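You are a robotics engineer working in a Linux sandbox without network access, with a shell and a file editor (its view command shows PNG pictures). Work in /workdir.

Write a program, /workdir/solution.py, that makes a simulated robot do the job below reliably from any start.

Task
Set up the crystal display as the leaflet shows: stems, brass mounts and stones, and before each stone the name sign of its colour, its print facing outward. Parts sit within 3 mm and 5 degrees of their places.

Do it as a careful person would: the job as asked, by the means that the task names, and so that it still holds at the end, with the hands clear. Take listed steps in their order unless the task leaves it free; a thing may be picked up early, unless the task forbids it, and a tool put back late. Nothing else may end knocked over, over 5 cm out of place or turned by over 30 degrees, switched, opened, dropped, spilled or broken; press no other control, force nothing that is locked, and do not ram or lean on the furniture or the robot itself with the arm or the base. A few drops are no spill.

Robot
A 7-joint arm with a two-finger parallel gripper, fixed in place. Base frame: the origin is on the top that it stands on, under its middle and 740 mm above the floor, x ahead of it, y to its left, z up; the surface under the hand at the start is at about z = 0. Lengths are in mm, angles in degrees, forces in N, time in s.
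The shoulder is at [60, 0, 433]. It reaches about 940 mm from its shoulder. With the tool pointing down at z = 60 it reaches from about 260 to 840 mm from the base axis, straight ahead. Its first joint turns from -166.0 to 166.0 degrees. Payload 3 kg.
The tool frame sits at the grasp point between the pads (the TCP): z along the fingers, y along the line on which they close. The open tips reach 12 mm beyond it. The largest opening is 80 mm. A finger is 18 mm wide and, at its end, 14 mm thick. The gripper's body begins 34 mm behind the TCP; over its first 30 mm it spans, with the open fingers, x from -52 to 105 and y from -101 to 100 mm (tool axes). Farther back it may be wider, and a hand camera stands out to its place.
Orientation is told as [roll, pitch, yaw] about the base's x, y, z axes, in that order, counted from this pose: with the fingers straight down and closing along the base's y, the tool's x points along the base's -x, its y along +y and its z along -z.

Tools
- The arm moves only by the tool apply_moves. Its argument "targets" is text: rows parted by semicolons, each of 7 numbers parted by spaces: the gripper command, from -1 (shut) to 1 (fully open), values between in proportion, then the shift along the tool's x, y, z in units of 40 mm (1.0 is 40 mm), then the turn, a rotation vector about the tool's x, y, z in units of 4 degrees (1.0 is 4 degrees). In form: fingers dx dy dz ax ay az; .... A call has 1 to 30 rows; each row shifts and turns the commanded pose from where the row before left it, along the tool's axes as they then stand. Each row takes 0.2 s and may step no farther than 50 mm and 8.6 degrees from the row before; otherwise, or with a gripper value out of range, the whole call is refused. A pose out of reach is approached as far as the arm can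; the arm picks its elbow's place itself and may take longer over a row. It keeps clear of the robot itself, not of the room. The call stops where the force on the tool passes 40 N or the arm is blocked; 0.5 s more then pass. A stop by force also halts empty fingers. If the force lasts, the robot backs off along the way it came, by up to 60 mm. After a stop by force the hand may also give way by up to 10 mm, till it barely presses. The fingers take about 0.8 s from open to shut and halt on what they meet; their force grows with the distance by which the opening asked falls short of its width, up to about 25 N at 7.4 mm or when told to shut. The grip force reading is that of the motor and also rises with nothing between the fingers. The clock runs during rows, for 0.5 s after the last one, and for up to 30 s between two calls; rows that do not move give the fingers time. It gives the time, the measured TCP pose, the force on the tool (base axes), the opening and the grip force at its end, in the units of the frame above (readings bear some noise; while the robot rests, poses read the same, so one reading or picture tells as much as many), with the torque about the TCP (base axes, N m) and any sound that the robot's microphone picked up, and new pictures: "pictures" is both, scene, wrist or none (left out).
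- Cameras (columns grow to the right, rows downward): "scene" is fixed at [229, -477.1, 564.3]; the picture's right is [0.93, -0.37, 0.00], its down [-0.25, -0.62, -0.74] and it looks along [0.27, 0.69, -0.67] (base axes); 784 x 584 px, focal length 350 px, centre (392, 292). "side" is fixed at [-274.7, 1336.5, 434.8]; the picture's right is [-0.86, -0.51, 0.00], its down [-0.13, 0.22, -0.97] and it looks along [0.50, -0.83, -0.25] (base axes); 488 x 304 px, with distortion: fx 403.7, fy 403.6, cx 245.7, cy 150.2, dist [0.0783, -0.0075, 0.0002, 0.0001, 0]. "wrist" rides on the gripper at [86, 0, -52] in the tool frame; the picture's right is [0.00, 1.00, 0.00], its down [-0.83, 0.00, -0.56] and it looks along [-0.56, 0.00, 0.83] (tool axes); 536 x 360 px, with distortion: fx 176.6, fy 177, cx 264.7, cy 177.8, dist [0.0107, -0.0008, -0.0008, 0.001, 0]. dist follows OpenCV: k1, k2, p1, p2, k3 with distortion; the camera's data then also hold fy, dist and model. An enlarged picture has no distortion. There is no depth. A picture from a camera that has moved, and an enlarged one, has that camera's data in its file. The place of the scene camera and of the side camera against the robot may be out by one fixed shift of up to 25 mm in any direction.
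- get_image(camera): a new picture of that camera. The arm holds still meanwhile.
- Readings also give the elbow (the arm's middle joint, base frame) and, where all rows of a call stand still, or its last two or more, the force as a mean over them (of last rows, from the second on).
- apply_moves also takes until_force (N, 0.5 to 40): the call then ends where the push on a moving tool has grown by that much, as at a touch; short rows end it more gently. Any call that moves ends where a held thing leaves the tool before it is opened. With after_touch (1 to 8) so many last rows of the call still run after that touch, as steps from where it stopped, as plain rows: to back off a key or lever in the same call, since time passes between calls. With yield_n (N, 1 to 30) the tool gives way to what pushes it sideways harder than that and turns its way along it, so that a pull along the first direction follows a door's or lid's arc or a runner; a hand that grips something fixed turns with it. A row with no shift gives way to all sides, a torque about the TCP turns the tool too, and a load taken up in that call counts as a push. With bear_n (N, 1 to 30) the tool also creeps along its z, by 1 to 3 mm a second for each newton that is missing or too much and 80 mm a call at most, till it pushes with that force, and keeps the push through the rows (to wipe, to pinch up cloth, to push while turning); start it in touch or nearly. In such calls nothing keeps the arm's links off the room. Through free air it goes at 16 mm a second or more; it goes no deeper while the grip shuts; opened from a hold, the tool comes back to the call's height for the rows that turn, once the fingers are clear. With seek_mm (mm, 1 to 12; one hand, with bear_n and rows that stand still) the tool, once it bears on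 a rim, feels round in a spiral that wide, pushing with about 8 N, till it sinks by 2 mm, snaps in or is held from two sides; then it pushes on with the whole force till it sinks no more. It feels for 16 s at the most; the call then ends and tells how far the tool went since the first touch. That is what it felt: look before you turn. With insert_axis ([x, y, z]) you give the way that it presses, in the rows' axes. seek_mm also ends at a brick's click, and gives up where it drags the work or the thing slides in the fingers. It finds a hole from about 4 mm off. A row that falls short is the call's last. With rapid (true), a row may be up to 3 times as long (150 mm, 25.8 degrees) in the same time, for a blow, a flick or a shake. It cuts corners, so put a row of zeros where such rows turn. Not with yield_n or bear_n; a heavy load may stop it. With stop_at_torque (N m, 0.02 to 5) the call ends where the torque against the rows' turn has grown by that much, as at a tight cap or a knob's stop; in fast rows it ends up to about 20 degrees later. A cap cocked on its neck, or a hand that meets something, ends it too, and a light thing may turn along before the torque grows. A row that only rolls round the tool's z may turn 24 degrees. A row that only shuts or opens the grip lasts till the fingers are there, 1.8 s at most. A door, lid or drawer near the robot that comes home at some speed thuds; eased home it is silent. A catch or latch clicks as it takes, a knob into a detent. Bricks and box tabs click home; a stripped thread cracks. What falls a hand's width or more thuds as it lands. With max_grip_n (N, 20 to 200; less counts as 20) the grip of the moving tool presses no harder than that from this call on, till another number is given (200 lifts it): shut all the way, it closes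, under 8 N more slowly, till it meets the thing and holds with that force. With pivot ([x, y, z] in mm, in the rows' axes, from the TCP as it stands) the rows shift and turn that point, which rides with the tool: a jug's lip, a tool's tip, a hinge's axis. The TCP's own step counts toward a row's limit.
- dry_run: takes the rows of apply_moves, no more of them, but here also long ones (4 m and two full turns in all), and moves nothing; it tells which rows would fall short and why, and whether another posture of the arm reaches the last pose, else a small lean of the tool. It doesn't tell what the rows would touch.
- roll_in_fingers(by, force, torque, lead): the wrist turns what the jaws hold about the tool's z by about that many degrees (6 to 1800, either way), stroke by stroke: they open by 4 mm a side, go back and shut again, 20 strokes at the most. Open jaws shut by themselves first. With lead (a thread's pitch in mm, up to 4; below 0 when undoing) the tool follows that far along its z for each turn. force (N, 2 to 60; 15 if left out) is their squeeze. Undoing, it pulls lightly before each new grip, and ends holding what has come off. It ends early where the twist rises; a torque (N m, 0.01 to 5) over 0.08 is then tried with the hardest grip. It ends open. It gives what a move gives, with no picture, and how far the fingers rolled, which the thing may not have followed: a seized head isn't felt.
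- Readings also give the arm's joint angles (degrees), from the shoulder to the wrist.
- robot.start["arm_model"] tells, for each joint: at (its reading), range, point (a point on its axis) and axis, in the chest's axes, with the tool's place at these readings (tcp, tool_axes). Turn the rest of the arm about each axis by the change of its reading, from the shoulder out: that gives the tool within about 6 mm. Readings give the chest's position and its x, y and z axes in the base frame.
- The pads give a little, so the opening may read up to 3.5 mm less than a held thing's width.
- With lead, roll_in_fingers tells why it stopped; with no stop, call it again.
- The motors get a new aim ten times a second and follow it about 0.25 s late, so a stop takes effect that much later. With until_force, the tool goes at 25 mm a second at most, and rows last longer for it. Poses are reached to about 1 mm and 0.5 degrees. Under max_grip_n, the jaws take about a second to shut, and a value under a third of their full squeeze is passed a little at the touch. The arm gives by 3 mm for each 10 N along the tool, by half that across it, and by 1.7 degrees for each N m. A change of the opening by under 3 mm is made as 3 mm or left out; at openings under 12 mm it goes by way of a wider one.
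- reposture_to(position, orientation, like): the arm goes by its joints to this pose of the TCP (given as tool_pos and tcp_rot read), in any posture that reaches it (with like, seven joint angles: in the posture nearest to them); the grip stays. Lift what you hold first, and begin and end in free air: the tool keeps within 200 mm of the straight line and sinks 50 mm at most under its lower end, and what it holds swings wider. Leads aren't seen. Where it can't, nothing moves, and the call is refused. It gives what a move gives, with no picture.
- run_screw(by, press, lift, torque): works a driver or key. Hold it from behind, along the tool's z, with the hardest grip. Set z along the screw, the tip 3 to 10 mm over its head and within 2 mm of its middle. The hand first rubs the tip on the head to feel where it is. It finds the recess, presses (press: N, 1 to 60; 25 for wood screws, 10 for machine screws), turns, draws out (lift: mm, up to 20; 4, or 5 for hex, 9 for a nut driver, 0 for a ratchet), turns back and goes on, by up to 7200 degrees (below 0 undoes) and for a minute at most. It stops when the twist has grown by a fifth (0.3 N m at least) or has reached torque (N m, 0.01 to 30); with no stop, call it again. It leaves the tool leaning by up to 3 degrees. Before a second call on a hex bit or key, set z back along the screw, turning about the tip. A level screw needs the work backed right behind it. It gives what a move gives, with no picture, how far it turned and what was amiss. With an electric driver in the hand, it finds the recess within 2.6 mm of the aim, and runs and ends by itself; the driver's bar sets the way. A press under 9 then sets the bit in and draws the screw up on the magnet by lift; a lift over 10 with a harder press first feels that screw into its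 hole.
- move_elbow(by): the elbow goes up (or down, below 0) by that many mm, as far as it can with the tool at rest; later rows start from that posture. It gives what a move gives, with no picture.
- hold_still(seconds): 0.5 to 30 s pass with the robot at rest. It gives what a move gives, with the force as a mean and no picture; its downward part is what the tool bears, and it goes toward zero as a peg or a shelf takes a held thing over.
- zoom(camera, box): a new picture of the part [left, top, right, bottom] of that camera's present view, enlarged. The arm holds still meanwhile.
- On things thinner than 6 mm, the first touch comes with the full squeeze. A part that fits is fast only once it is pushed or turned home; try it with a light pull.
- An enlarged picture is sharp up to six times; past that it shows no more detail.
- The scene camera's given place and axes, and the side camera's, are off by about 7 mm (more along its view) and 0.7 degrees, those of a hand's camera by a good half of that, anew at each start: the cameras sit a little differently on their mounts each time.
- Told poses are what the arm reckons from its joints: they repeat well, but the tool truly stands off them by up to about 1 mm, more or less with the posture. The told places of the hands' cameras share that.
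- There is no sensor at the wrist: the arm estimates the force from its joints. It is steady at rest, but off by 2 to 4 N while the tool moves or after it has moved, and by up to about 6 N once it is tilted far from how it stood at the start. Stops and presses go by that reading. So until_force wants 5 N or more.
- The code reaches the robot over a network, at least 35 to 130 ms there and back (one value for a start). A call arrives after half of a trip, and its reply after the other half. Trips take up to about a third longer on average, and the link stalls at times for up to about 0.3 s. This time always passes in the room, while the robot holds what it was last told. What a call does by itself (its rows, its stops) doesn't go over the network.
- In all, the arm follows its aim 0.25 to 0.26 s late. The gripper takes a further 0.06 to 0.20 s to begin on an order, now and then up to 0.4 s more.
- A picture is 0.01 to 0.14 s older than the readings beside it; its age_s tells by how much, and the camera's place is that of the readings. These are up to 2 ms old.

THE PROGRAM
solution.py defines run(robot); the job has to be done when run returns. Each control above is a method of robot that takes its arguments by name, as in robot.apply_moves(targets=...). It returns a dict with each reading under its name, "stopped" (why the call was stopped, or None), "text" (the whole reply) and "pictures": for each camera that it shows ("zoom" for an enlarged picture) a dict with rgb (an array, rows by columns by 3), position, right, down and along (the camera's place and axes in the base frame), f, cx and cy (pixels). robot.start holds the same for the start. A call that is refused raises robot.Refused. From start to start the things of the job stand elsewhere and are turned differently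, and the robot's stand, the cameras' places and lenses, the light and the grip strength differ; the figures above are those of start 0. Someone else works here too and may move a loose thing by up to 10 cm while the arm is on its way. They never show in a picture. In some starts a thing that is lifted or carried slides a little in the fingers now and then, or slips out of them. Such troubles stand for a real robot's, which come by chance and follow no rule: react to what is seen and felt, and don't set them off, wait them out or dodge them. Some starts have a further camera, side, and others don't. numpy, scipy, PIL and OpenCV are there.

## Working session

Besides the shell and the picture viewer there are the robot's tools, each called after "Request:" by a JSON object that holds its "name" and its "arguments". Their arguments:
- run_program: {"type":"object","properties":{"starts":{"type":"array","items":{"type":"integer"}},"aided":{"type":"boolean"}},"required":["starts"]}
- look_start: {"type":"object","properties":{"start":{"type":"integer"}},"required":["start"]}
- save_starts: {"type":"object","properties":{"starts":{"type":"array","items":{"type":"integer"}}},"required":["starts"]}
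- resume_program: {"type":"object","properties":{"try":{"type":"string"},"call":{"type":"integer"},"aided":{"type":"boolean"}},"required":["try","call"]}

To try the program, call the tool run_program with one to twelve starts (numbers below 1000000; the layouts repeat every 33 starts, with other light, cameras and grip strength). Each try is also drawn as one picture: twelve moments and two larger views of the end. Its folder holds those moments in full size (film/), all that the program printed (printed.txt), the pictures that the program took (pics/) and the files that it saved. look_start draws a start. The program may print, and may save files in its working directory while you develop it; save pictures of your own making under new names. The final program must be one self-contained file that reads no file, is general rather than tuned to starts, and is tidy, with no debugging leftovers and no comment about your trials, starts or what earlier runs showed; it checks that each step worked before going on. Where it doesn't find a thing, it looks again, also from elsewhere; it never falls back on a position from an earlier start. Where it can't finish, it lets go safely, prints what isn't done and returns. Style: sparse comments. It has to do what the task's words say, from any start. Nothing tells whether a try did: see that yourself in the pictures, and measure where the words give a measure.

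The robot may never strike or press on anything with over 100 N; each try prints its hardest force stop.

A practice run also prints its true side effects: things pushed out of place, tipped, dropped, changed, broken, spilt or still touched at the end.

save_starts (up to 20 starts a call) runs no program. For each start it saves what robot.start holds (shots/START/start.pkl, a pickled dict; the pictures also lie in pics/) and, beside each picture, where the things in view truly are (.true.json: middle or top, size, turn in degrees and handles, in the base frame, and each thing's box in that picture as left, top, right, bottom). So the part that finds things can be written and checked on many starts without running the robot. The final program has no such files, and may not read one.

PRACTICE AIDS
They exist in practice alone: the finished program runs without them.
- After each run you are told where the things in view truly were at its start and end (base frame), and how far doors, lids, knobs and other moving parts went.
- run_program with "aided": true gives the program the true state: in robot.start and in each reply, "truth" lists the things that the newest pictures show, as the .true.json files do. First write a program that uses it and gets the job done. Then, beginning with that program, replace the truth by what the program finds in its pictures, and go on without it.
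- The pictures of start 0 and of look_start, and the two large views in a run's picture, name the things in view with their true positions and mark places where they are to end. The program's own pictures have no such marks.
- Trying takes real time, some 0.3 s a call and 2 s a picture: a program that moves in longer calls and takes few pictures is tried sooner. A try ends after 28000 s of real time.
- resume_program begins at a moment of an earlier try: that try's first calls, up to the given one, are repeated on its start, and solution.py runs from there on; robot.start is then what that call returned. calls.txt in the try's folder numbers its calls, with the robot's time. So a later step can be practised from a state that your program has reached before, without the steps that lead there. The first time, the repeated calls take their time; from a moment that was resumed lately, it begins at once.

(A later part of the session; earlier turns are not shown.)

View /workdir/dev/a.png

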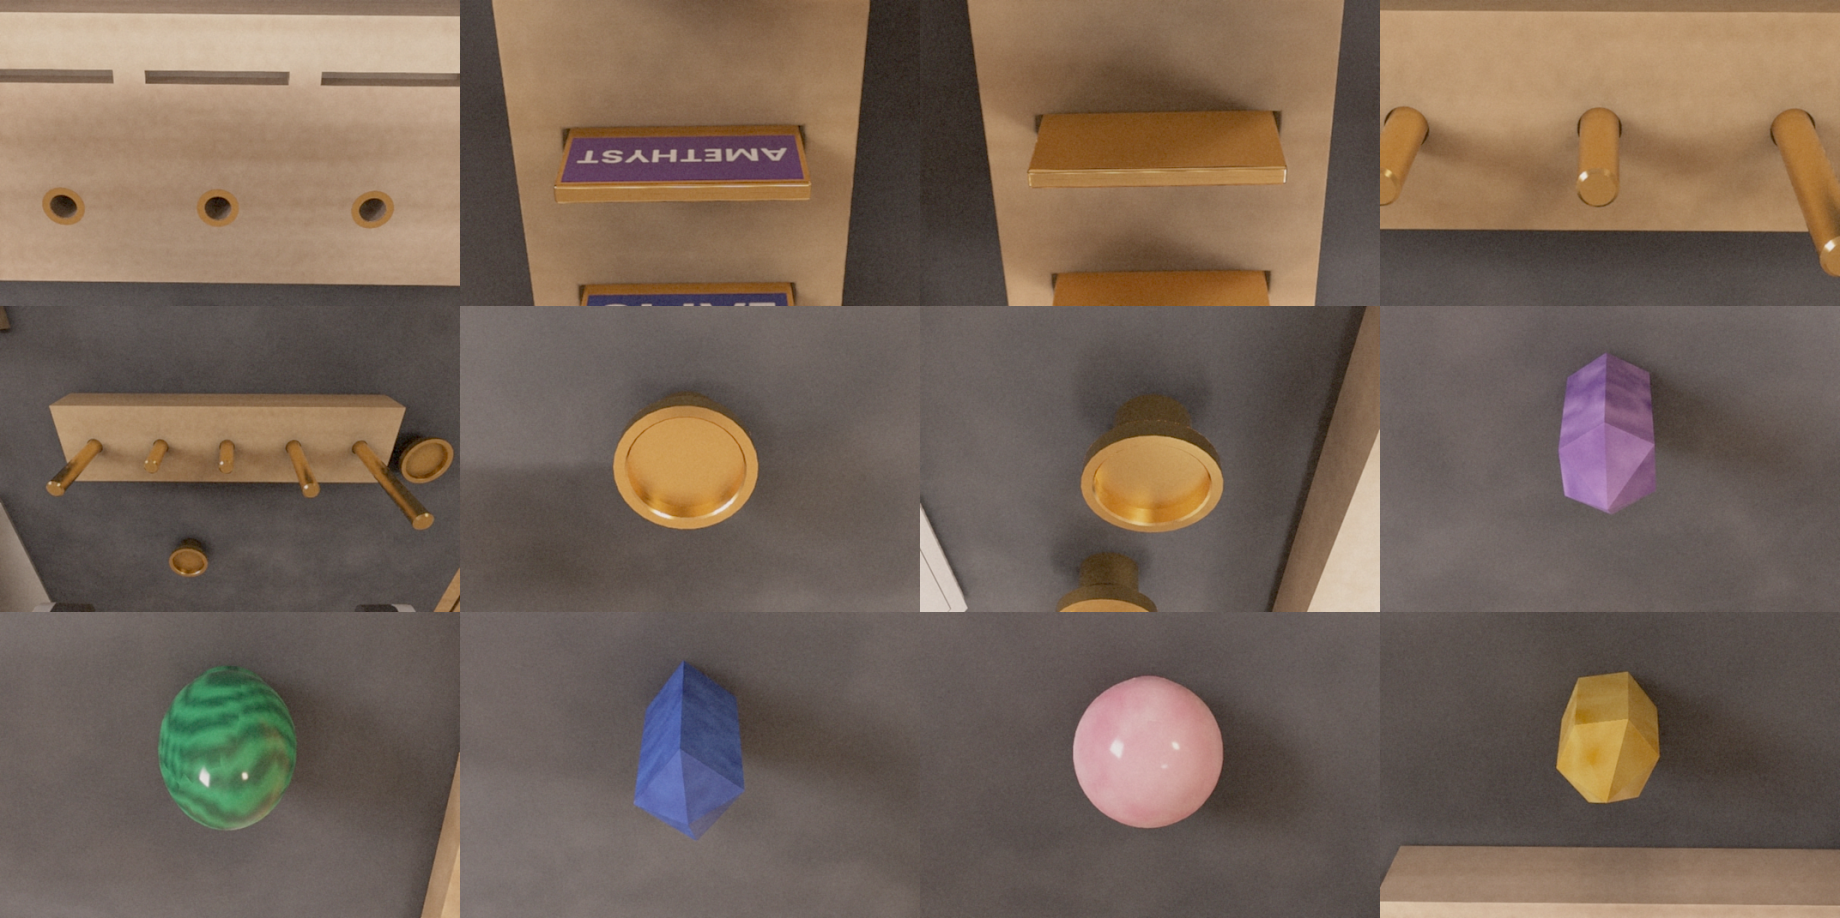

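```bash
cd /workdir && ls -la . src dev runs && grep . runs/007_start17/printed.txt | tail -30
```

```text
.:
total 76
drwxr-xr-x  8 agent agent  4096 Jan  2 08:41 .
drwxr-xr-x 22 root  root   4096 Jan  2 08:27 ..
drwxr-xr-x  2 agent agent  4096 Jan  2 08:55 dev
drwxr-xr-x  2 agent agent  4096 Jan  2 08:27 pics
drwxr-xr-x 13 agent agent  4096 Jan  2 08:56 runs
drwxr-xr-x 22 agent agent  4096 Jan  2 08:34 shots
-rw-r--r--  1 agent agent 40838 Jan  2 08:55 solution.py
drwxr-xr-x  2 agent agent  4096 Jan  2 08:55 src
drwxr-xr-x  3 agent agent  4096 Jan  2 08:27 start0

dev:
total 4356
drwxr-xr-x 2 agent agent    4096 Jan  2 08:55 .
drwxr-xr-x 8 agent agent    4096 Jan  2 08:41 ..
-rw-r--r-- 1 agent agent 2224453 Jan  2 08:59 a.png
-rw-r--r-- 1 agent agent 2184427 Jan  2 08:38 b.png
-rw-r--r-- 1 agent agent     468 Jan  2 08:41 e2.py
-rw-r--r-- 1 agent agent    1264 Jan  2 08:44 e3.py
-rw-r--r-- 1 agent agent    1053 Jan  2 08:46 e4.py
-rw-r--r-- 1 agent agent    3234 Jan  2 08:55 e5.py
-rw-r--r-- 1 agent agent     912 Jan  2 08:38 k0.py
-rw-r--r-- 1 agent agent     969 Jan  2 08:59 lib.py
-rw-r--r-- 1 agent agent     469 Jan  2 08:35 sheet.py
-rw-r--r-- 1 agent agent     857 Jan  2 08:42 tri.py
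-rw-r--r-- 1 agent agent    2912 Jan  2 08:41 x1.py

runs:
total 52
drwxr-xr-x 13 agent agent 4096 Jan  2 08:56 .
drwxr-xr-x  8 agent agent 4096 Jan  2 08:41 ..
drwxr-xr-x  3 agent agent 4096 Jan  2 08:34 002_start1
drwxr-xr-x  4 agent agent 4096 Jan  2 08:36 003_start0
drwxr-xr-x  4 agent agent 4096 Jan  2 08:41 004_start18
drwxr-xr-x  4 agent agent 4096 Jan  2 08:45 005_start18
drwxr-xr-x  4 agent agent 4096 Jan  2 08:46 006_start12
drwxr-xr-x  4 agent agent 4096 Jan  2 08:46 006_start14
drwxr-xr-x  4 agent agent 4096 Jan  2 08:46 006_start17
drwxr-xr-x  4 agent agent 4096 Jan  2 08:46 006_start7
drwxr-xr-x  4 agent agent 4096 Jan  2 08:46 006_start8
drwxr-xr-x  4 agent agent 4096 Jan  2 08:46 006_start9
drwxr-xr-x  4 agent agent 4096 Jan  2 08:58 007_start17

src:
total 60
drwxr-xr-x 2 agent agent 4096 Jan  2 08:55 .
drwxr-xr-x 8 agent agent 4096 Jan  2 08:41 ..
-rw-r--r-- 1 agent agent 5229 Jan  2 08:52 10_kin.py
-rw-r--r-- 1 agent agent 4724 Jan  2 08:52 20_view.py
-rw-r--r-- 1 agent agent 3980 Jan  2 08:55 30_shapes.py
-rw-r--r-- 1 agent agent 6335 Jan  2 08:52 40_fit.py
-rw-r--r-- 1 agent agent 5307 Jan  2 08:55 45_layout.py
-rw-r--r-- 1 agent agent 8499 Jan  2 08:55 50_plan.py
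-rw-r--r-- 1 agent agent 3530 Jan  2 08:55 60_arm.py
pink 90.3492394413783 0 True 2 0.0 1.9 [-1. -0.  2.  1. -2. -1.  0.] None
yellow 45.3492394413783 0 True 2 0.0 2.5 [-0. -0.  0. -0.  1.  0. -1.] None
yellow 135.3492394413783 -15 True 2 0.0 0.9 [ 0.  0. -0. -0. -0.  0. -0.] None
yellow 225.3492394413783 0 True 2 0.0 3.1 [ 3.  0. -1. -1.  5.  0. -3.] None
yellow -44.6507605586217 -15 True 3 0.0 2.5 [ 1.  1. -0.  0. -0.  1.  1.] None
mount2 45.3492394413783 0 True 3 0.0 2.2 [-0. -0.  0.  0. -0. -0.  0.] None
mount2 135.3492394413783 -15 True 3 0.0 1.5 [-3. -0.  3.  0. -3. -0.  2.] None
mount2 225.3492394413783 0 True 2 0.0 1.2 [-1.  0.  1. -0. -3.  0.  3.] None
mount2 -44.6507605586217 -15 True 4 0.0 3.7 [ 0.  0. -0.  0.  0. -0.  0.] None
zero [422.5  56.3 148.8] [0.0, -15.3, -44.7]
zero [422.5  56.3 148.8] [0.0, -15.3, -44.7]
zero [422.5  56.3 148.8] [0.0, -15.3, -44.7]
zero [422.5  56.3 148.8] [0.0, -15.3, -44.7]
[0.3, 0, 0] [422.5  56.3 148.8] [0.0, -15.3, -44.7]
[0.3, 0, 0] [423.5  56.6 148.7] [0.0, -15.2, -44.7]
[0.3, 0, 0] [423.5  56.5 148.7] [0.0, -15.3, -44.7]
[0.3, 0, 0] [423.5  56.5 148.7] [0.0, -15.3, -44.7]
[-0.3, 0, 0] [423.5  56.5 148.7] [0.0, -15.3, -44.7]
[-0.3, 0, 0] [423.5  56.5 148.7] [0.0, -15.3, -44.7]
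[-0.3, 0, 0] [423.   56.5 148.8] [0.0, -15.3, -44.7]
[-0.3, 0, 0] [423.   56.4 148.7] [0.0, -15.3, -44.7]
[0, 0.3, 0] [423.   56.4 148.7] [0.0, -15.3, -44.7]
[0, 0.3, 0] [423.   56.4 148.7] [0.0, -15.3, -44.7]
[0, 0.3, 0] [422.9  57.2 148.5] [0.0, -15.3, -44.7]
[0, 0.3, 0] [422.9  57.2 148.6] [0.0, -15.3, -44.7]
conv [-0.8  0.5  0. ] [0.07 0.07 0.1 ]
conv [ 0.6 -0.5  0.7] [0. 0. 0.]
conv [ 0.4 -0.3 -0.2] [0.  0.  0.1]
conv [-0.4  0.1 -0.4] [0. 0. 0.]
conv [-0.4  0.  -0.4] [0. 0. 0.]
```

```bash
cd /workdir && cat src/00*.py src/10_kin.py src/20_view.py src/30_shapes.py
```

```text
from typing import NamedTuple

import cv2
import numpy as np
from scipy import ndimage, optimize
from scipy.spatial import ConvexHull
from scipy.spatial.transform import Rotation

# ---------------------------------------------------------------- poses

X, Y, Z = np.eye(3)
DOWN = np.diag([-1.0, 1.0, -1.0])


def unit(v):
    v = np.asarray(v, float)
    return v / np.maximum(np.linalg.norm(v, axis=-1, keepdims=True), 1e-12)


def turn(axis, deg):
    return Rotation.from_rotvec(np.asarray(axis, float) * deg, degrees=True).as_matrix()


def pose(p=(0, 0, 0), R=None):
    T = np.eye(4)
    T[:3, 3] = p
    if R is not None:
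        T[:3, :3] = R
    return T


def upright(x, y, z=0.0, yaw=0.0):
    return pose((x, y, z), turn(Z, yaw))


def inv(T):
    return pose(-T[:3, :3].T @ T[:3, 3], T[:3, :3].T)


def apply(T, pts):
    return np.asarray(pts, float) @ T[:3, :3].T + T[:3, 3]


def shifted(T, d):
    return pose(T[:3, 3] + d, T[:3, :3])


def twist(v):
    """Pose from a shift in mm and a rotation vector in degrees."""
    return pose(v[:3], turn(v[3:], 1.0))


def rotvec(R):
    return Rotation.from_matrix(R).as_rotvec(degrees=True)


def yaw_of(T):
    return np.degrees(np.arctan2(T[1, 0], T[0, 0]))


def angle(a, b):
    return np.degrees(np.arccos(np.clip(unit(a) @ unit(b), -1, 1)))


def wrap(deg, period=360.0):
    return (deg + period / 2) % period - period / 2


# ---------------------------------------------------------------- arm kinematics

SHOULDER = np.array([60.0, 0.0, 433.0])
LINKS = [(0, 0, 0), (0, 0, -90), (0, 316, 90), (82.5, 0, 90), (-82.5, 384, -90), (0, 0, 90), (88, 207, 90)]
JOINT_MIN = np.array([-164.0, -99, -164, 6, -164, -33, -209])
JOINT_MAX = np.array([164.0, 99, 164, 174, 164, 179, 119])
JOINT_SIGN = np.array([1, 1, 1, -1, 1, -1, 1])
JOINT_ZERO = np.array([0, 0, 0, 0, 0, 180, 0])
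FLIP = np.diag([-1.0, -1.0, 1.0])
QUARTER = {0: np.eye(3), 90: turn(X, 90).round(), -90: turn(X, -90).round()}


def about_z(rad):
    R = np.zeros(np.shape(rad) + (3, 3))
    R[..., 0, 0] = R[..., 1, 1] = np.cos(rad)
    R[..., 1, 0] = np.sin(rad)
    R[..., 0, 1] = -R[..., 1, 0]
    R[..., 2, 2] = 1
    return R


def link_frames(q):
    """Origins (n, 7, 3) and axes (n, 7, 3, 3) of the links; the last is the tool."""
    t = np.radians(np.atleast_2d(q) * JOINT_SIGN + JOINT_ZERO)
    p, R = np.tile(SHOULDER, (len(t), 1)), np.tile(np.eye(3), (len(t), 1, 1))
    origins, axes = [], []
    for k, (a, d, alpha) in enumerate(LINKS):
        p = p + a * R[:, :, 0]
        R = R @ QUARTER[alpha] @ about_z(t[:, k])
        p = p + d * R[:, :, 2]
        origins.append(p)
        axes.append(R)
    axes[-1] = axes[-1] @ FLIP
    return np.stack(origins, 1), np.stack(axes, 1)


def tool_pose(q):
    p, R = link_frames(q)
    return pose(p[0, 6], R[0, 6])


def joint_room(q):
    return np.minimum(q - JOINT_MIN, JOINT_MAX - q)


def postures(T, step=3.0):
    """All joint sets that reach a tool pose, sampled over the last joint."""
    q7 = np.radians(np.tile(np.arange(JOINT_MIN[6], JOINT_MAX[6], step), 2))
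    branch = np.repeat([1, -1], len(q7) // 2)
    R6 = T[:3, :3] @ FLIP @ about_z(-q7) @ QUARTER[-90]
    V = T[:3, 3] - 207 * T[:3, 2] - 88 * R6[:, :, 0] - SHOULDER
    upper, fore = np.hypot(82.5, 316), np.hypot(82.5, 384)
    bend = ((V ** 2).sum(1) - upper ** 2 - fore ** 2) / (2 * upper * fore)
    q4 = -np.arccos(np.clip(bend, -1, 1)) - np.arctan2(82.5, 316) - np.arctan2(82.5, 384)
    vx = 82.5 * np.cos(q4) + 316 * np.sin(q4) - 82.5
    vy = -82.5 * np.sin(q4) + 316 * np.cos(q4) + 384
    V6 = np.einsum('nij,ni->nj', R6, V)
    ratio = vy / np.maximum(np.hypot(V6[:, 0], V6[:, 1]), 1e-9)
    q6 = np.arctan2(V6[:, 0], V6[:, 1]) + branch * np.arccos(np.clip(ratio, -1, 1))
    R5 = R6 @ about_z(-q6) @ QUARTER[-90]
    V5 = np.einsum('nij,ni->nj', R5, V)
    q5 = np.arctan2(-V5[:, 1] * np.sign(vx), V5[:, 0] * np.sign(vx))
    R3 = R5 @ about_z(-q5) @ QUARTER[90] @ about_z(-q4) @ QUARTER[-90]
    found = []
    for s in (1, -1):
        q1 = np.arctan2(s * R3[:, 1, 2], s * R3[:, 0, 2])
        q2 = s * np.arccos(np.clip(R3[:, 2, 2], -1, 1))
        q3 = np.arctan2(s * R3[:, 2, 1], -s * R3[:, 2, 0])
        q = (np.degrees(np.stack([q1, q2, q3, q4, q5, q6, q7], 1)) - JOINT_ZERO) * JOINT_SIGN
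        q[:, :6] = wrap(q[:, :6])
        found.append(q[(abs(bend) < 1) & (abs(ratio) < 1) & (joint_room(q).min(1) > 0)])
    return np.concatenate(found)


def track(q, T, rounds=5):
    """Carries joint sets to a nearby tool pose by the least joint motion; also gives the miss in mm."""
    q = np.atleast_2d(q).astype(float)
    for k in range(rounds + 1):
        p, R = link_frames(q)
        spin = Rotation.from_matrix(T[:3, :3] @ R[:, 6].transpose(0, 2, 1)).as_rotvec()
        error = np.concatenate([T[:3, 3] - p[:, 6], 300 * spin], 1)
        if k == rounds or abs(error).max() < 0.02:
            return q, np.linalg.norm(error, axis=1)
        axis = R[:, :, :, 2] * JOINT_SIGN[:, None]
        J = np.concatenate([np.cross(axis, p[:, 6:] - p), 300 * axis], 2)
        pull = np.linalg.solve(J.transpose(0, 2, 1) @ J + 9 * np.eye(6), error[..., None])
        q = np.clip(q + np.clip(np.degrees(J @ pull)[..., 0], -20, 20), JOINT_MIN, JOINT_MAX)


# ---------------------------------------------------------------- pictures

CAMERA = pose((86, 0, -52), np.stack([Y, unit([-0.8262, 0, -0.5634]), unit([-0.5634, 0, 0.8262])], 1))


class Block(NamedTuple):
    """A box, or a cylinder about its z, by its pose and half sizes."""
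    T: np.ndarray
    half: np.ndarray
    round: bool = False

    def moved(self, T):
        return self._replace(T=T @ self.T)

    def grown(self, by):
        return self._replace(half=self.half + by)

    def distance(self, pts):
        c = abs((pts - self.T[:3, 3]) @ self.T[:3, :3])
        if self.round:
            out = np.stack([np.hypot(c[..., 0], c[..., 1]), c[..., 2]], -1) - self.half[1:]
        else:
            out = c - self.half
        return np.sqrt((np.maximum(out, 0) ** 2).sum(-1)) + np.minimum(out.max(-1), 0)

    def hides(self, eye, pts):
        o = (eye - self.T[:3, 3]) @ self.T[:3, :3]
        d = (pts - eye) @ self.T[:3, :3]
        d = np.where(abs(d) < 1e-9, 1e-9, d)
        a, b = (-self.half - o) / d, (self.half - o) / d
        near, far = np.minimum(a, b).max(-1), np.maximum(a, b).min(-1)
        if self.round:
            dd = (d[..., :2] ** 2).sum(-1)
            mid = -(d[..., :2] @ o[:2]) / dd
            span = np.sqrt(np.maximum(mid ** 2 - (o[:2] @ o[:2] - self.half[0] ** 2) / dd, 0))
            near, far = np.maximum(near, mid - span), np.minimum(far, mid + span)
        return (near < far) & (near < 1) & (far > 0)


def box(low, high):
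    low, high = np.array(low, float), np.array(high, float)
    return Block(pose((low + high) / 2), (high - low) / 2)


def drum(radius, low, high, x=0.0, y=0.0):
    return Block(pose((x, y, (low + high) / 2)), np.array([radius, radius, (high - low) / 2]), True)


def hand_blocks(opening):
    blocks = [box((-23, -104, -100), (23, 104, -32))]
    for s in (-1, 1):
        blocks.append(Block(pose((0, s * (opening / 2 + 7.5), 2.5)), np.array([10.0, 8, 10])))
        blocks.append(Block(pose((0, s * (opening / 2 + 16), -21)), np.array([11.5, 12, 14])))
    return blocks


class View:
    """A picture of the wrist camera, with the pose it was taken from."""

    def __init__(self, picture, tool, opening):
        self.rgb = np.ascontiguousarray(picture['rgb'])
        axes = np.stack([picture['right'], picture['down'], picture['along']], 1)
        self.told = pose(picture['position'], Rotation.from_matrix(axes).as_matrix())
        self.focal = np.array([picture['f'], picture.get('fy', picture['f'])], float)
        self.centre = np.array([picture['cx'], picture['cy']], float) - 0.5
        self.dist = np.array(picture.get('dist', np.zeros(5)), float)
        self.size = np.array(self.rgb.shape[1::-1])
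        self.tool, self.opening = tool, opening
        self.smooth = cv2.GaussianBlur(self.rgb.astype(np.float32), (0, 0), 0.7)
        self.mount(np.eye(4))

    def mount(self, error):
        self.T = self.told @ error
        self.eye = self.T[:3, 3]
        return self

    def project(self, pts):
        c = (pts - self.eye) @ self.T[:3, :3]
        n = c[..., :2] / np.maximum(c[..., 2:], 1e-3)
        if self.dist.any():
            k1, k2, p1, p2, _ = self.dist
            x, y = np.clip(n[..., 0], -3, 3), np.clip(n[..., 1], -3, 3)
            r2 = x * x + y * y
            k = 1 + k1 * r2 + k2 * r2 * r2
            n = np.stack([x * k + 2 * p1 * x * y + p2 * (r2 + 2 * x * x),
                          y * k + p1 * (r2 + 2 * y * y) + 2 * p2 * x * y], -1)
        return np.clip(n * self.focal + self.centre, -2e4, 2e4)

    def rays(self, uv):
        K = np.array([[self.focal[0], 0, self.centre[0]], [0, self.focal[1], self.centre[1]], [0, 0, 1]])
        n = cv2.undistortPoints(np.asarray(uv, float).reshape(-1, 1, 2), K, self.dist).reshape(-1, 2)
        return unit(np.c_[n, np.ones(len(n))]) @ self.T[:3, :3].T

    def on_level(self, uv, z):
        d = self.rays(uv)
        return self.eye + d * (z - self.eye[2]) / np.minimum(d[:, 2:], -1e-3)

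    def inside(self, uv, border=1):
        return ((uv >= border) & (uv <= self.size - 1 - border)).all(-1)

    def sees(self, pts, blocks=()):
        seen = self.inside(self.project(pts), 2)
        for block in [b.moved(self.tool) for b in hand_blocks(self.opening)] + list(blocks):
            seen &= ~block.hides(self.eye, pts)
        return seen

    def sample(self, uv, image=None):
        image = self.smooth if image is None else image
        flat = uv.reshape(-1, uv.shape[-2], 2).astype(np.float32)
        out = cv2.remap(image, flat, None, cv2.INTER_LINEAR, borderMode=cv2.BORDER_REPLICATE)
        return out.reshape(uv.shape[:-1] + image.shape[2:])

    def colours(self, pts):
        return self.sample(self.project(pts))


# ---------------------------------------------------------------- shapes

def ring(radius, z, sides=48, x=0.0, y=0.0, phase=0.0):
    a = np.radians(phase + np.arange(sides) * 360 / sides)
    return np.stack([x + radius * np.cos(a), y + radius * np.sin(a), np.full(sides, float(z))], 1)


def lathe(profile, sides=48, phase=0.0):
    return np.concatenate([ring(r, z, sides if r else 1, phase=phase) for r, z in profile])


def frame(x0, x1, y0, y1, z):
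    return np.array([[x0, y0, z], [x1, y0, z], [x1, y1, z], [x0, y1, z]], float)


def corners(block):
    x, y, z = block.half
    return apply(block.T, np.concatenate([frame(-x, x, -y, y, -z), frame(-x, x, -y, y, z)]))


class Shape:
    """Convex bodies and loops drawn on upward faces, with the blocks that enclose them."""

    def __init__(self, bodies, blocks, loops=(), crease=0.5):
        self.bodies, self.blocks = bodies, blocks
        edges = []
        for points in bodies:
            hull = ConvexHull(points)
            face, side = np.nonzero(hull.neighbors > np.arange(len(hull.simplices))[:, None])
            n1, n2 = hull.equations[face, :3], hull.equations[hull.neighbors[face, side], :3]
            a, b = (points[hull.simplices[face, (side + k) % 3]] for k in (1, 2))
            fold = (n1 * n2).sum(1)
            edges.append(np.c_[a, b, n1, n2, crease * (fold < 0.93)][fold < 0.99999])
        for loop in loops:
            edges.append(np.c_[loop, np.roll(loop, 1, 0), np.tile([0, 0, 1, 0, 0, 1, 1], (len(loop), 1))])
        self.edges = np.concatenate(edges)
        self.points = np.concatenate(bodies)
        self.middle = (self.points.min(0) + self.points.max(0)) / 2
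        self.radius = np.linalg.norm(self.points - self.middle, axis=1).max()

    def outline(self, eye, spacing):
        """Points, directions and weights of the edges seen from eye (all in the shape's frame)."""
        e = self.edges
        front = [((eye - e[:, :3]) * e[:, k:k + 3]).sum(1) > 0 for k in (6, 9)]
        worth = np.where(front[0] != front[1], 1.0, (front[0] & front[1]) * e[:, 12])
        e, worth = e[worth > 0], worth[worth > 0]
        count = np.ceil(np.linalg.norm(e[:, 3:6] - e[:, :3], axis=1) / spacing).astype(int)
        part = np.concatenate([(np.arange(n) + 0.5) / n for n in count])
        e, worth, count = (np.repeat(v, count, 0) for v in (e, worth, count))
        run = e[:, 3:6] - e[:, :3]
        pts = e[:, :3] + part[:, None] * run
        way = unit(np.where(e[:, 12:] > 0, run, np.cross(e[:, 6:9] + e[:, 9:12], eye - pts)))
        weight = worth * np.linalg.norm(np.cross(way, unit(eye - pts)), axis=1) * abs((run * way).sum(1)) / count
        keep = weight > 0.02
        if len(self.bodies) > 1:
            for block in self.blocks:
                keep &= ~block.grown(-0.3).hides(eye, pts)
        return pts[keep], way[keep], weight[keep]


def slab(length, width, height, loops=()):
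    block = box((-width / 2, -length / 2, 0), (width / 2, length / 2, height))
    return Shape([corners(block)], [block], loops)


# The base's frame: x from its front to its back, y to the left, origin under the middle.
BASE_TOP = 34.0
HOLE_X, SLOT_X = 16.0, -35.0
PLACES = 62.0 * np.arange(2, -3, -1)
BASE = slab(322, 110, BASE_TOP,
            [ring(r, BASE_TOP, 24, HOLE_X, y) for y in PLACES for r in (5.5, 9.5)]
            + [frame(SLOT_X - 2.5, SLOT_X + 2.5, y - 25.5, y + 25.5, BASE_TOP) for y in PLACES])
STEM_RACK = slab(250, 60, 40)
SIGN_RACK = slab(70, 210, 20)

SHEET_WIDTH, SHEET_HEIGHT, SHEET_LEAN = 432.0, 308.0, 30.0
SHEET = pose(R=turn(Y, SHEET_LEAN - 90))
LEAFLET = Shape([apply(SHEET, corners(box((0, -SHEET_WIDTH / 2, -1), (SHEET_HEIGHT, SHEET_WIDTH / 2, 0))))],
                [box((0, -SHEET_WIDTH / 2, -120), (SHEET_HEIGHT, SHEET_WIDTH / 2, 0)).moved(SHEET)])

PLATE = box((-200, -135, 70), (150, 215, 100))
STAND = [PLATE, drum(110, 0, 70), drum(35, 100, 1500, -172, 170), drum(75, 100, 245, 60),
         box((-100, -98, 100), (60, 98, 240))]cat: 'src/00*.py': No such file or directory
```

```bash
cd /workdir && cat src/40_fit.py src/45_layout.py
```

```text
# ---------------------------------------------------------------- fitting shapes to edges

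FREE = np.eye(6)


class Edges:
    """The visible edges of a shape in one view."""

    def __init__(self, shape, T, view, blocks=()):
        eye = apply(inv(T), view.eye)
        spacing = max(shape.radius / 40, 4 * np.linalg.norm(eye - shape.middle) / view.focal[0])
        own, way, weight = shape.outline(eye, spacing)
        pts = apply(T, own)
        keep = view.sees(pts, blocks) & (pts[:, 2] > -1)
        self.view, self.own, self.weight, pts = view, own[keep], weight[keep], pts[keep]
        self.whole = weight.sum()
        self.uv = view.project(pts)
        self.along = unit(view.project(apply(T, self.own + 0.05 * way[keep])) - self.uv)
        self.normal = self.along[:, ::-1] * [1, -1]
        slope = np.stack([((view.project(pts + 0.05 * T[:3, k]) - self.uv) * self.normal).sum(1) / 0.05
                          for k in range(3)], 1)
        self.jacobian = np.c_[slope, np.radians(np.cross(self.own, slope))]

    def contrast(self, step, count):
        """Edge strength across each edge point, at steps from -count to count."""
        across = np.arange(-count - 1, count + 2)[:, None] * step * self.normal[:, None] + self.uv[:, None]
        colour = sum(self.view.sample(across + t * self.along[:, None]) for t in (-1.5, 0, 1.5)) / 3
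        level = ndimage.uniform_filter1d(np.linalg.norm(colour, axis=-1), 11, mode='nearest')
        return np.linalg.norm(colour[:, 2:] - colour[:, :-2], axis=-1) / (level[:, 1:-1] + 40)

    def offsets(self, reach):
        """Offset in pixels to the best edge within reach, and its strength from 0 to 1."""
        count = int(np.ceil(reach)) + 1
        g = self.contrast(1.0, count)
        mid = g[:, 1:-1]
        peaks = np.where((mid >= g[:, :-2]) & (mid > g[:, 2:]), strength(mid), 0)
        k = (peaks * np.exp(-0.5 * (np.arange(1 - count, count) / reach) ** 2)).argmax(1)
        i = np.arange(len(g))
        a, b, c = g[i, k], g[i, k + 1], g[i, k + 2]
        return k + 1 - count + np.clip(0.5 * (a - c) / np.minimum(a - 2 * b + c, -1e-6), -0.5, 0.5), peaks[i, k]


def strength(contrast):
    return contrast ** 2 / (contrast ** 2 + 0.07 ** 2)


class Fit(NamedTuple):
    T: np.ndarray
    score: float
    seen: float


def edges_in(shape, T, views, blocks):
    return [e for e in (Edges(shape, T, v, blocks) for v in views) if len(e.uv) > 3]


def search(edges, ways, spread, rng):
    """The step within the spread that lays the most edge points on edges."""
    tables, slopes = [], []
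    for e in edges:
        J = e.jacobian @ ways.T
        step = max(1.0, np.linalg.norm(J * spread, axis=1).max() * 1.3 / 24)
        table = ndimage.gaussian_filter1d(strength(e.contrast(step, 24)), 0.7)
        tables.append((table - 0.5 * table.mean(1, keepdims=True)) * e.weight[:, None])
        slopes.append(J / step)
    every = max(1, sum(map(len, tables)) // 350)
    table, J = np.concatenate(tables)[::every], np.concatenate(slopes)[::every]
    table = table / np.concatenate([e.weight for e in edges])[::every].sum()
    steps = np.r_[np.zeros((1, len(spread))), rng.uniform(-1, 1, (400 * len(spread), len(spread)))]
    for k in range(5):
        at = np.clip(np.rint(steps * spread @ J.T).astype(int) + 24, 0, 48)
        score = table[np.arange(len(table)), at].sum(1) - 0.02 * (steps ** 2).mean(1)
        best = steps[np.argsort(-score)[:max(3, 24 >> k)]]
        near = np.repeat(best, 360 // len(best), 0)
        steps = np.r_[best, np.clip(near + rng.normal(0, 0.2 * 0.55 ** k, near.shape), -1.1, 1.1)]
    return best[0] * spread


def fit(shape, T, views, ways, spread, blocks=(), trust=None):
    """Moves a shape along the given twists, by up to about the spread, onto the edges in the views."""
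    ways, spread = np.array(ways, float), np.array(spread, float)
    stiff = 1 / np.array(spread if trust is None else trust, float) ** 2
    rng, total = np.random.default_rng(0), np.zeros(len(spread))
    for scale in (1, 0.3, 0.1):
        edges = edges_in(shape, T, views, blocks)
        if not edges or max(abs(e.jacobian @ ways.T * spread * scale).max() for e in edges) < 2.5:
            break
        step = search(edges, ways, spread * scale, rng)
        T, total = T @ twist(step @ ways), total + step
    for reach in (3.0, 2.0, 1.5, 1.5):
        edges = edges_in(shape, T, views, blocks)
        if not edges:
            return Fit(T, 0.0, 0.0)
        J = np.concatenate([e.jacobian for e in edges]) @ ways.T
        weight = np.concatenate([e.weight for e in edges])
        off, sure = np.concatenate([e.offsets(reach) for e in edges], 1)
        step = np.zeros(len(spread))
        for _ in range(3):
            w = weight / weight.mean() * sure / (1 + ((off - J @ step) / (0.4 * reach)) ** 2) / 4
            step = np.linalg.solve(J.T * w @ J + np.diag(stiff), J.T * w @ off - stiff * total)
        T, total = T @ twist(step @ ways), total + step
    score = weight @ (sure * np.exp(-0.5 * ((off - J @ step) / 1.2) ** 2)) / weight.sum()
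    return Fit(T, score, weight.sum() / np.mean([e.whole for e in edges]))


def calibrate(views, poses, error, blocks):
    """The camera's error on its mount and the base's pose, from views in which the base was fitted."""
    terms = []
    for view, T in zip(views, poses):
        e = Edges(BASE, T, view, blocks)
        off, sure = e.offsets(1.5)
        terms.append((e, e.uv + off[:, None] * e.normal, np.sqrt(sure * e.weight / e.weight.mean())))
    start = upright(*poses[0][:3, 3], yaw_of(poses[0]))

    def residuals(v):
        out = [v[:3] / 6, v[3:6] / 0.8, v[10:] / 0.4]
        for (e, uv, w), slack in zip(terms, v[10:].reshape(-1, 3)):
            pts = apply(start @ upright(*v[6:10]), e.own) + slack
            miss = ((e.view.mount(twist(v[:6])).project(pts) - uv) * e.normal).sum(1)
            out.append(0.4 * w * np.arctan(miss))
        return np.concatenate(out)

    v = np.r_[error[:3, 3], rotvec(error[:3, :3]), np.zeros(4 + 3 * len(views))]
    for (e, _, _), T, k in zip(terms, poses, range(10, len(v), 3)):
        v[k:k + 3] = T[:3, 3] - start[:3, 3]
    v = optimize.least_squares(residuals, v, method='lm', max_nfev=3000).x
    for view in views:
        view.mount(twist(v[:6]))
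    return twist(v[:6]), start @ upright(*v[6:10])


# ---------------------------------------------------------------- the layout of the table

CELL = 3.0


def level_grid(T, x_range, y_range, z, cell=CELL):
    x, y = np.meshgrid(np.arange(*x_range, cell), np.arange(*y_range, cell), indexing='ij')
    return apply(T, np.stack([x, y, np.full(x.shape, float(z))], -1))


def mosaic(views, pts, blocks):
    """Colours of a grid of points, mostly from the nearest view, and which of them were seen."""
    total, weight = np.zeros(pts.shape), np.zeros(pts.shape[:2])
    for view in views:
        w = view.sees(pts, blocks) * (500 / np.linalg.norm(pts - view.eye, axis=-1)) ** 10
        total += w[..., None] * view.colours(pts)
        weight += w
    return total / np.maximum(weight, 1e-12)[..., None], weight > 0


def mat_colour(rgb):
    """The colour of the dark, grey mat among some pixels."""
    rgb = rgb.reshape(-1, 3)
    dark = rgb[rgb.max(1) <= np.percentile(rgb.max(1), 45)]
    spread = np.ptp(dark, axis=1) / (dark.max(1) + 10)
    return np.median(dark[spread <= np.percentile(spread, 60)], 0)


def stands_out(rgb, mat):
    """0 on the mat, 1 where a pixel is brighter or more coloured than it."""
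    level = np.log((rgb + 8) / (mat + 8))
    return np.clip(np.maximum((level.max(-1) - 0.35) / 0.35, (np.ptp(level, axis=-1) - 0.22) / 0.2), 0, 1)


def find_table(views):
    """Pose of the mat's middle (x toward the wall), its half sizes and its colour."""
    pts = level_grid(np.eye(4), (-400, 1150), (-1050, 1050), 0, 4.0)
    rgb, seen = mosaic(views, pts, [b.grown(12) for b in STAND])
    near = seen & (np.linalg.norm(pts[..., :2] - SHOULDER[:2], axis=-1) < 480)
    mat = mat_colour(rgb[near])
    dark = ndimage.binary_opening(seen & (stands_out(rgb, mat) < 0.5), iterations=2)
    labels, count = ndimage.label(dark)
    share = ndimage.sum(near, labels, np.arange(1, count + 1))
    xy = pts[np.isin(labels, 1 + np.nonzero(share > 0.12 * share.max())[0])][::3, :2]
    best = None
    for yaw in np.arange(-90, 90, 0.5):
        low, high = np.percentile(xy @ turn(Z, yaw)[:2, :2], [0.1, 99.9], axis=0)
        size = high - low
        if size[0] < size[1] and (best is None or size.prod() < best[0]):
            best = size.prod(), yaw, (low + high) / 2, size / 2
    _, yaw, middle, half = best
    T = upright(0, 0, 0, yaw) @ upright(*middle, 0, 0 if middle[0] > 0 else 180)
    return T, half, mat


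def rectangles(views, table, half, mat, shape, blocks, count=3):
    """Likely poses of a wooden block that stands on the mat, best first."""
    sx, sy, sz = shape.blocks[0].half
    pts = level_grid(table, (-half[0], half[0]), (-half[1], half[1]), 2 * sz, 4.0)
    rgb, seen = mosaic(views, pts, blocks)
    image = np.where(seen, stands_out(rgb, mat), 0.3).astype(np.float32)
    room = (half - abs(apply(inv(table), pts)[..., :2])).min(-1)
    n = int(np.hypot(sx, sy) / 4) + 6
    x, y = np.meshgrid(*[np.arange(-n, n + 1) * 4.0] * 2, indexing='ij')
    scores, yaws = [], np.arange(-90, 90, 3)
    for yaw in yaws:
        c, s = np.cos(np.radians(yaw)), np.sin(np.radians(yaw))
        out = np.maximum(abs(c * x + s * y) - sx, abs(c * y - s * x) - sy)
        inner, border = (out < -2) & (out > -22), (out > 5) & (out < 18)
        scores.append(cv2.filter2D(image, -1, (inner / inner.sum() - border / border.sum()).astype(np.float32)))
    top, which = np.where(room > 50, np.max(scores, 0), -1), np.argmax(scores, 0)
    found = []
    for _ in range(count):
        i = np.unravel_index(top.argmax(), top.shape)
        found.append(upright(*pts[i][:2], 0, yaw_of(table) + yaws[which[i]]))
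        top[np.linalg.norm(pts - pts[i], axis=-1) < 50] = -1
    return found


LEVEL = FREE[[0, 1, 5]]


def find_block(views, table, half, mat, shape, blocks, turns=(0,)):
    fits = [fit(shape, T @ upright(0, 0, 0, t), views, LEVEL, (12, 12, 4), blocks)
            for T in rectangles(views, table, half, mat, shape, blocks) for t in turns]
    return max(fits, key=lambda f: f.score * min(1, f.seen))


def find_leaflet(views, table, half, mat):
    """The leaflet's pose, from the bright stretch of its lower edge."""
    pts = level_grid(table, (-half[0], half[0]), (-half[1], half[1]), 0, 4.0)
    rgb, seen = mosaic(views, pts, STAND)
    level = np.log((rgb + 8) / (mat + 8))
    paper = (seen * np.clip((level.min(-1) - 0.4) / 0.3, 0, 1) * np.clip((0.55 - np.ptp(level, axis=-1)) / 0.2, 0, 1))
    x, y = np.meshgrid(*[np.arange(-70, 71) * 4.0] * 2, indexing='ij')
    found = []
    for yaw in range(-21, 22, 3):
        c, s = np.cos(np.radians(yaw)), np.sin(np.radians(yaw))
        deep, aside = c * x + s * y, abs(c * y - s * x) - SHEET_WIDTH / 2
        inner = (deep > 2) & (deep < 150) & (aside < -0.3 * deep)
        border = (deep < -2) & (deep > -30) & (aside < 0)
        ends = (abs(deep) < 20) & (aside > 8) & (aside < 40)
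        kernel = inner / inner.sum() - 0.6 * border / border.sum() - 0.3 * ends / ends.sum()
        score = cv2.filter2D(paper.astype(np.float32), -1, kernel.astype(np.float32))
        i = np.unravel_index(score.argmax(), score.shape)
        found.append((score[i], upright(*pts[i][:2], 0, yaw_of(table) + yaw)))
    found.sort(key=lambda f: -f[0])
    return max((fit(LEAFLET, T, views, LEVEL, (15, 25, 4), STAND) for _, T in found[:2]), key=lambda f: f.score)
```

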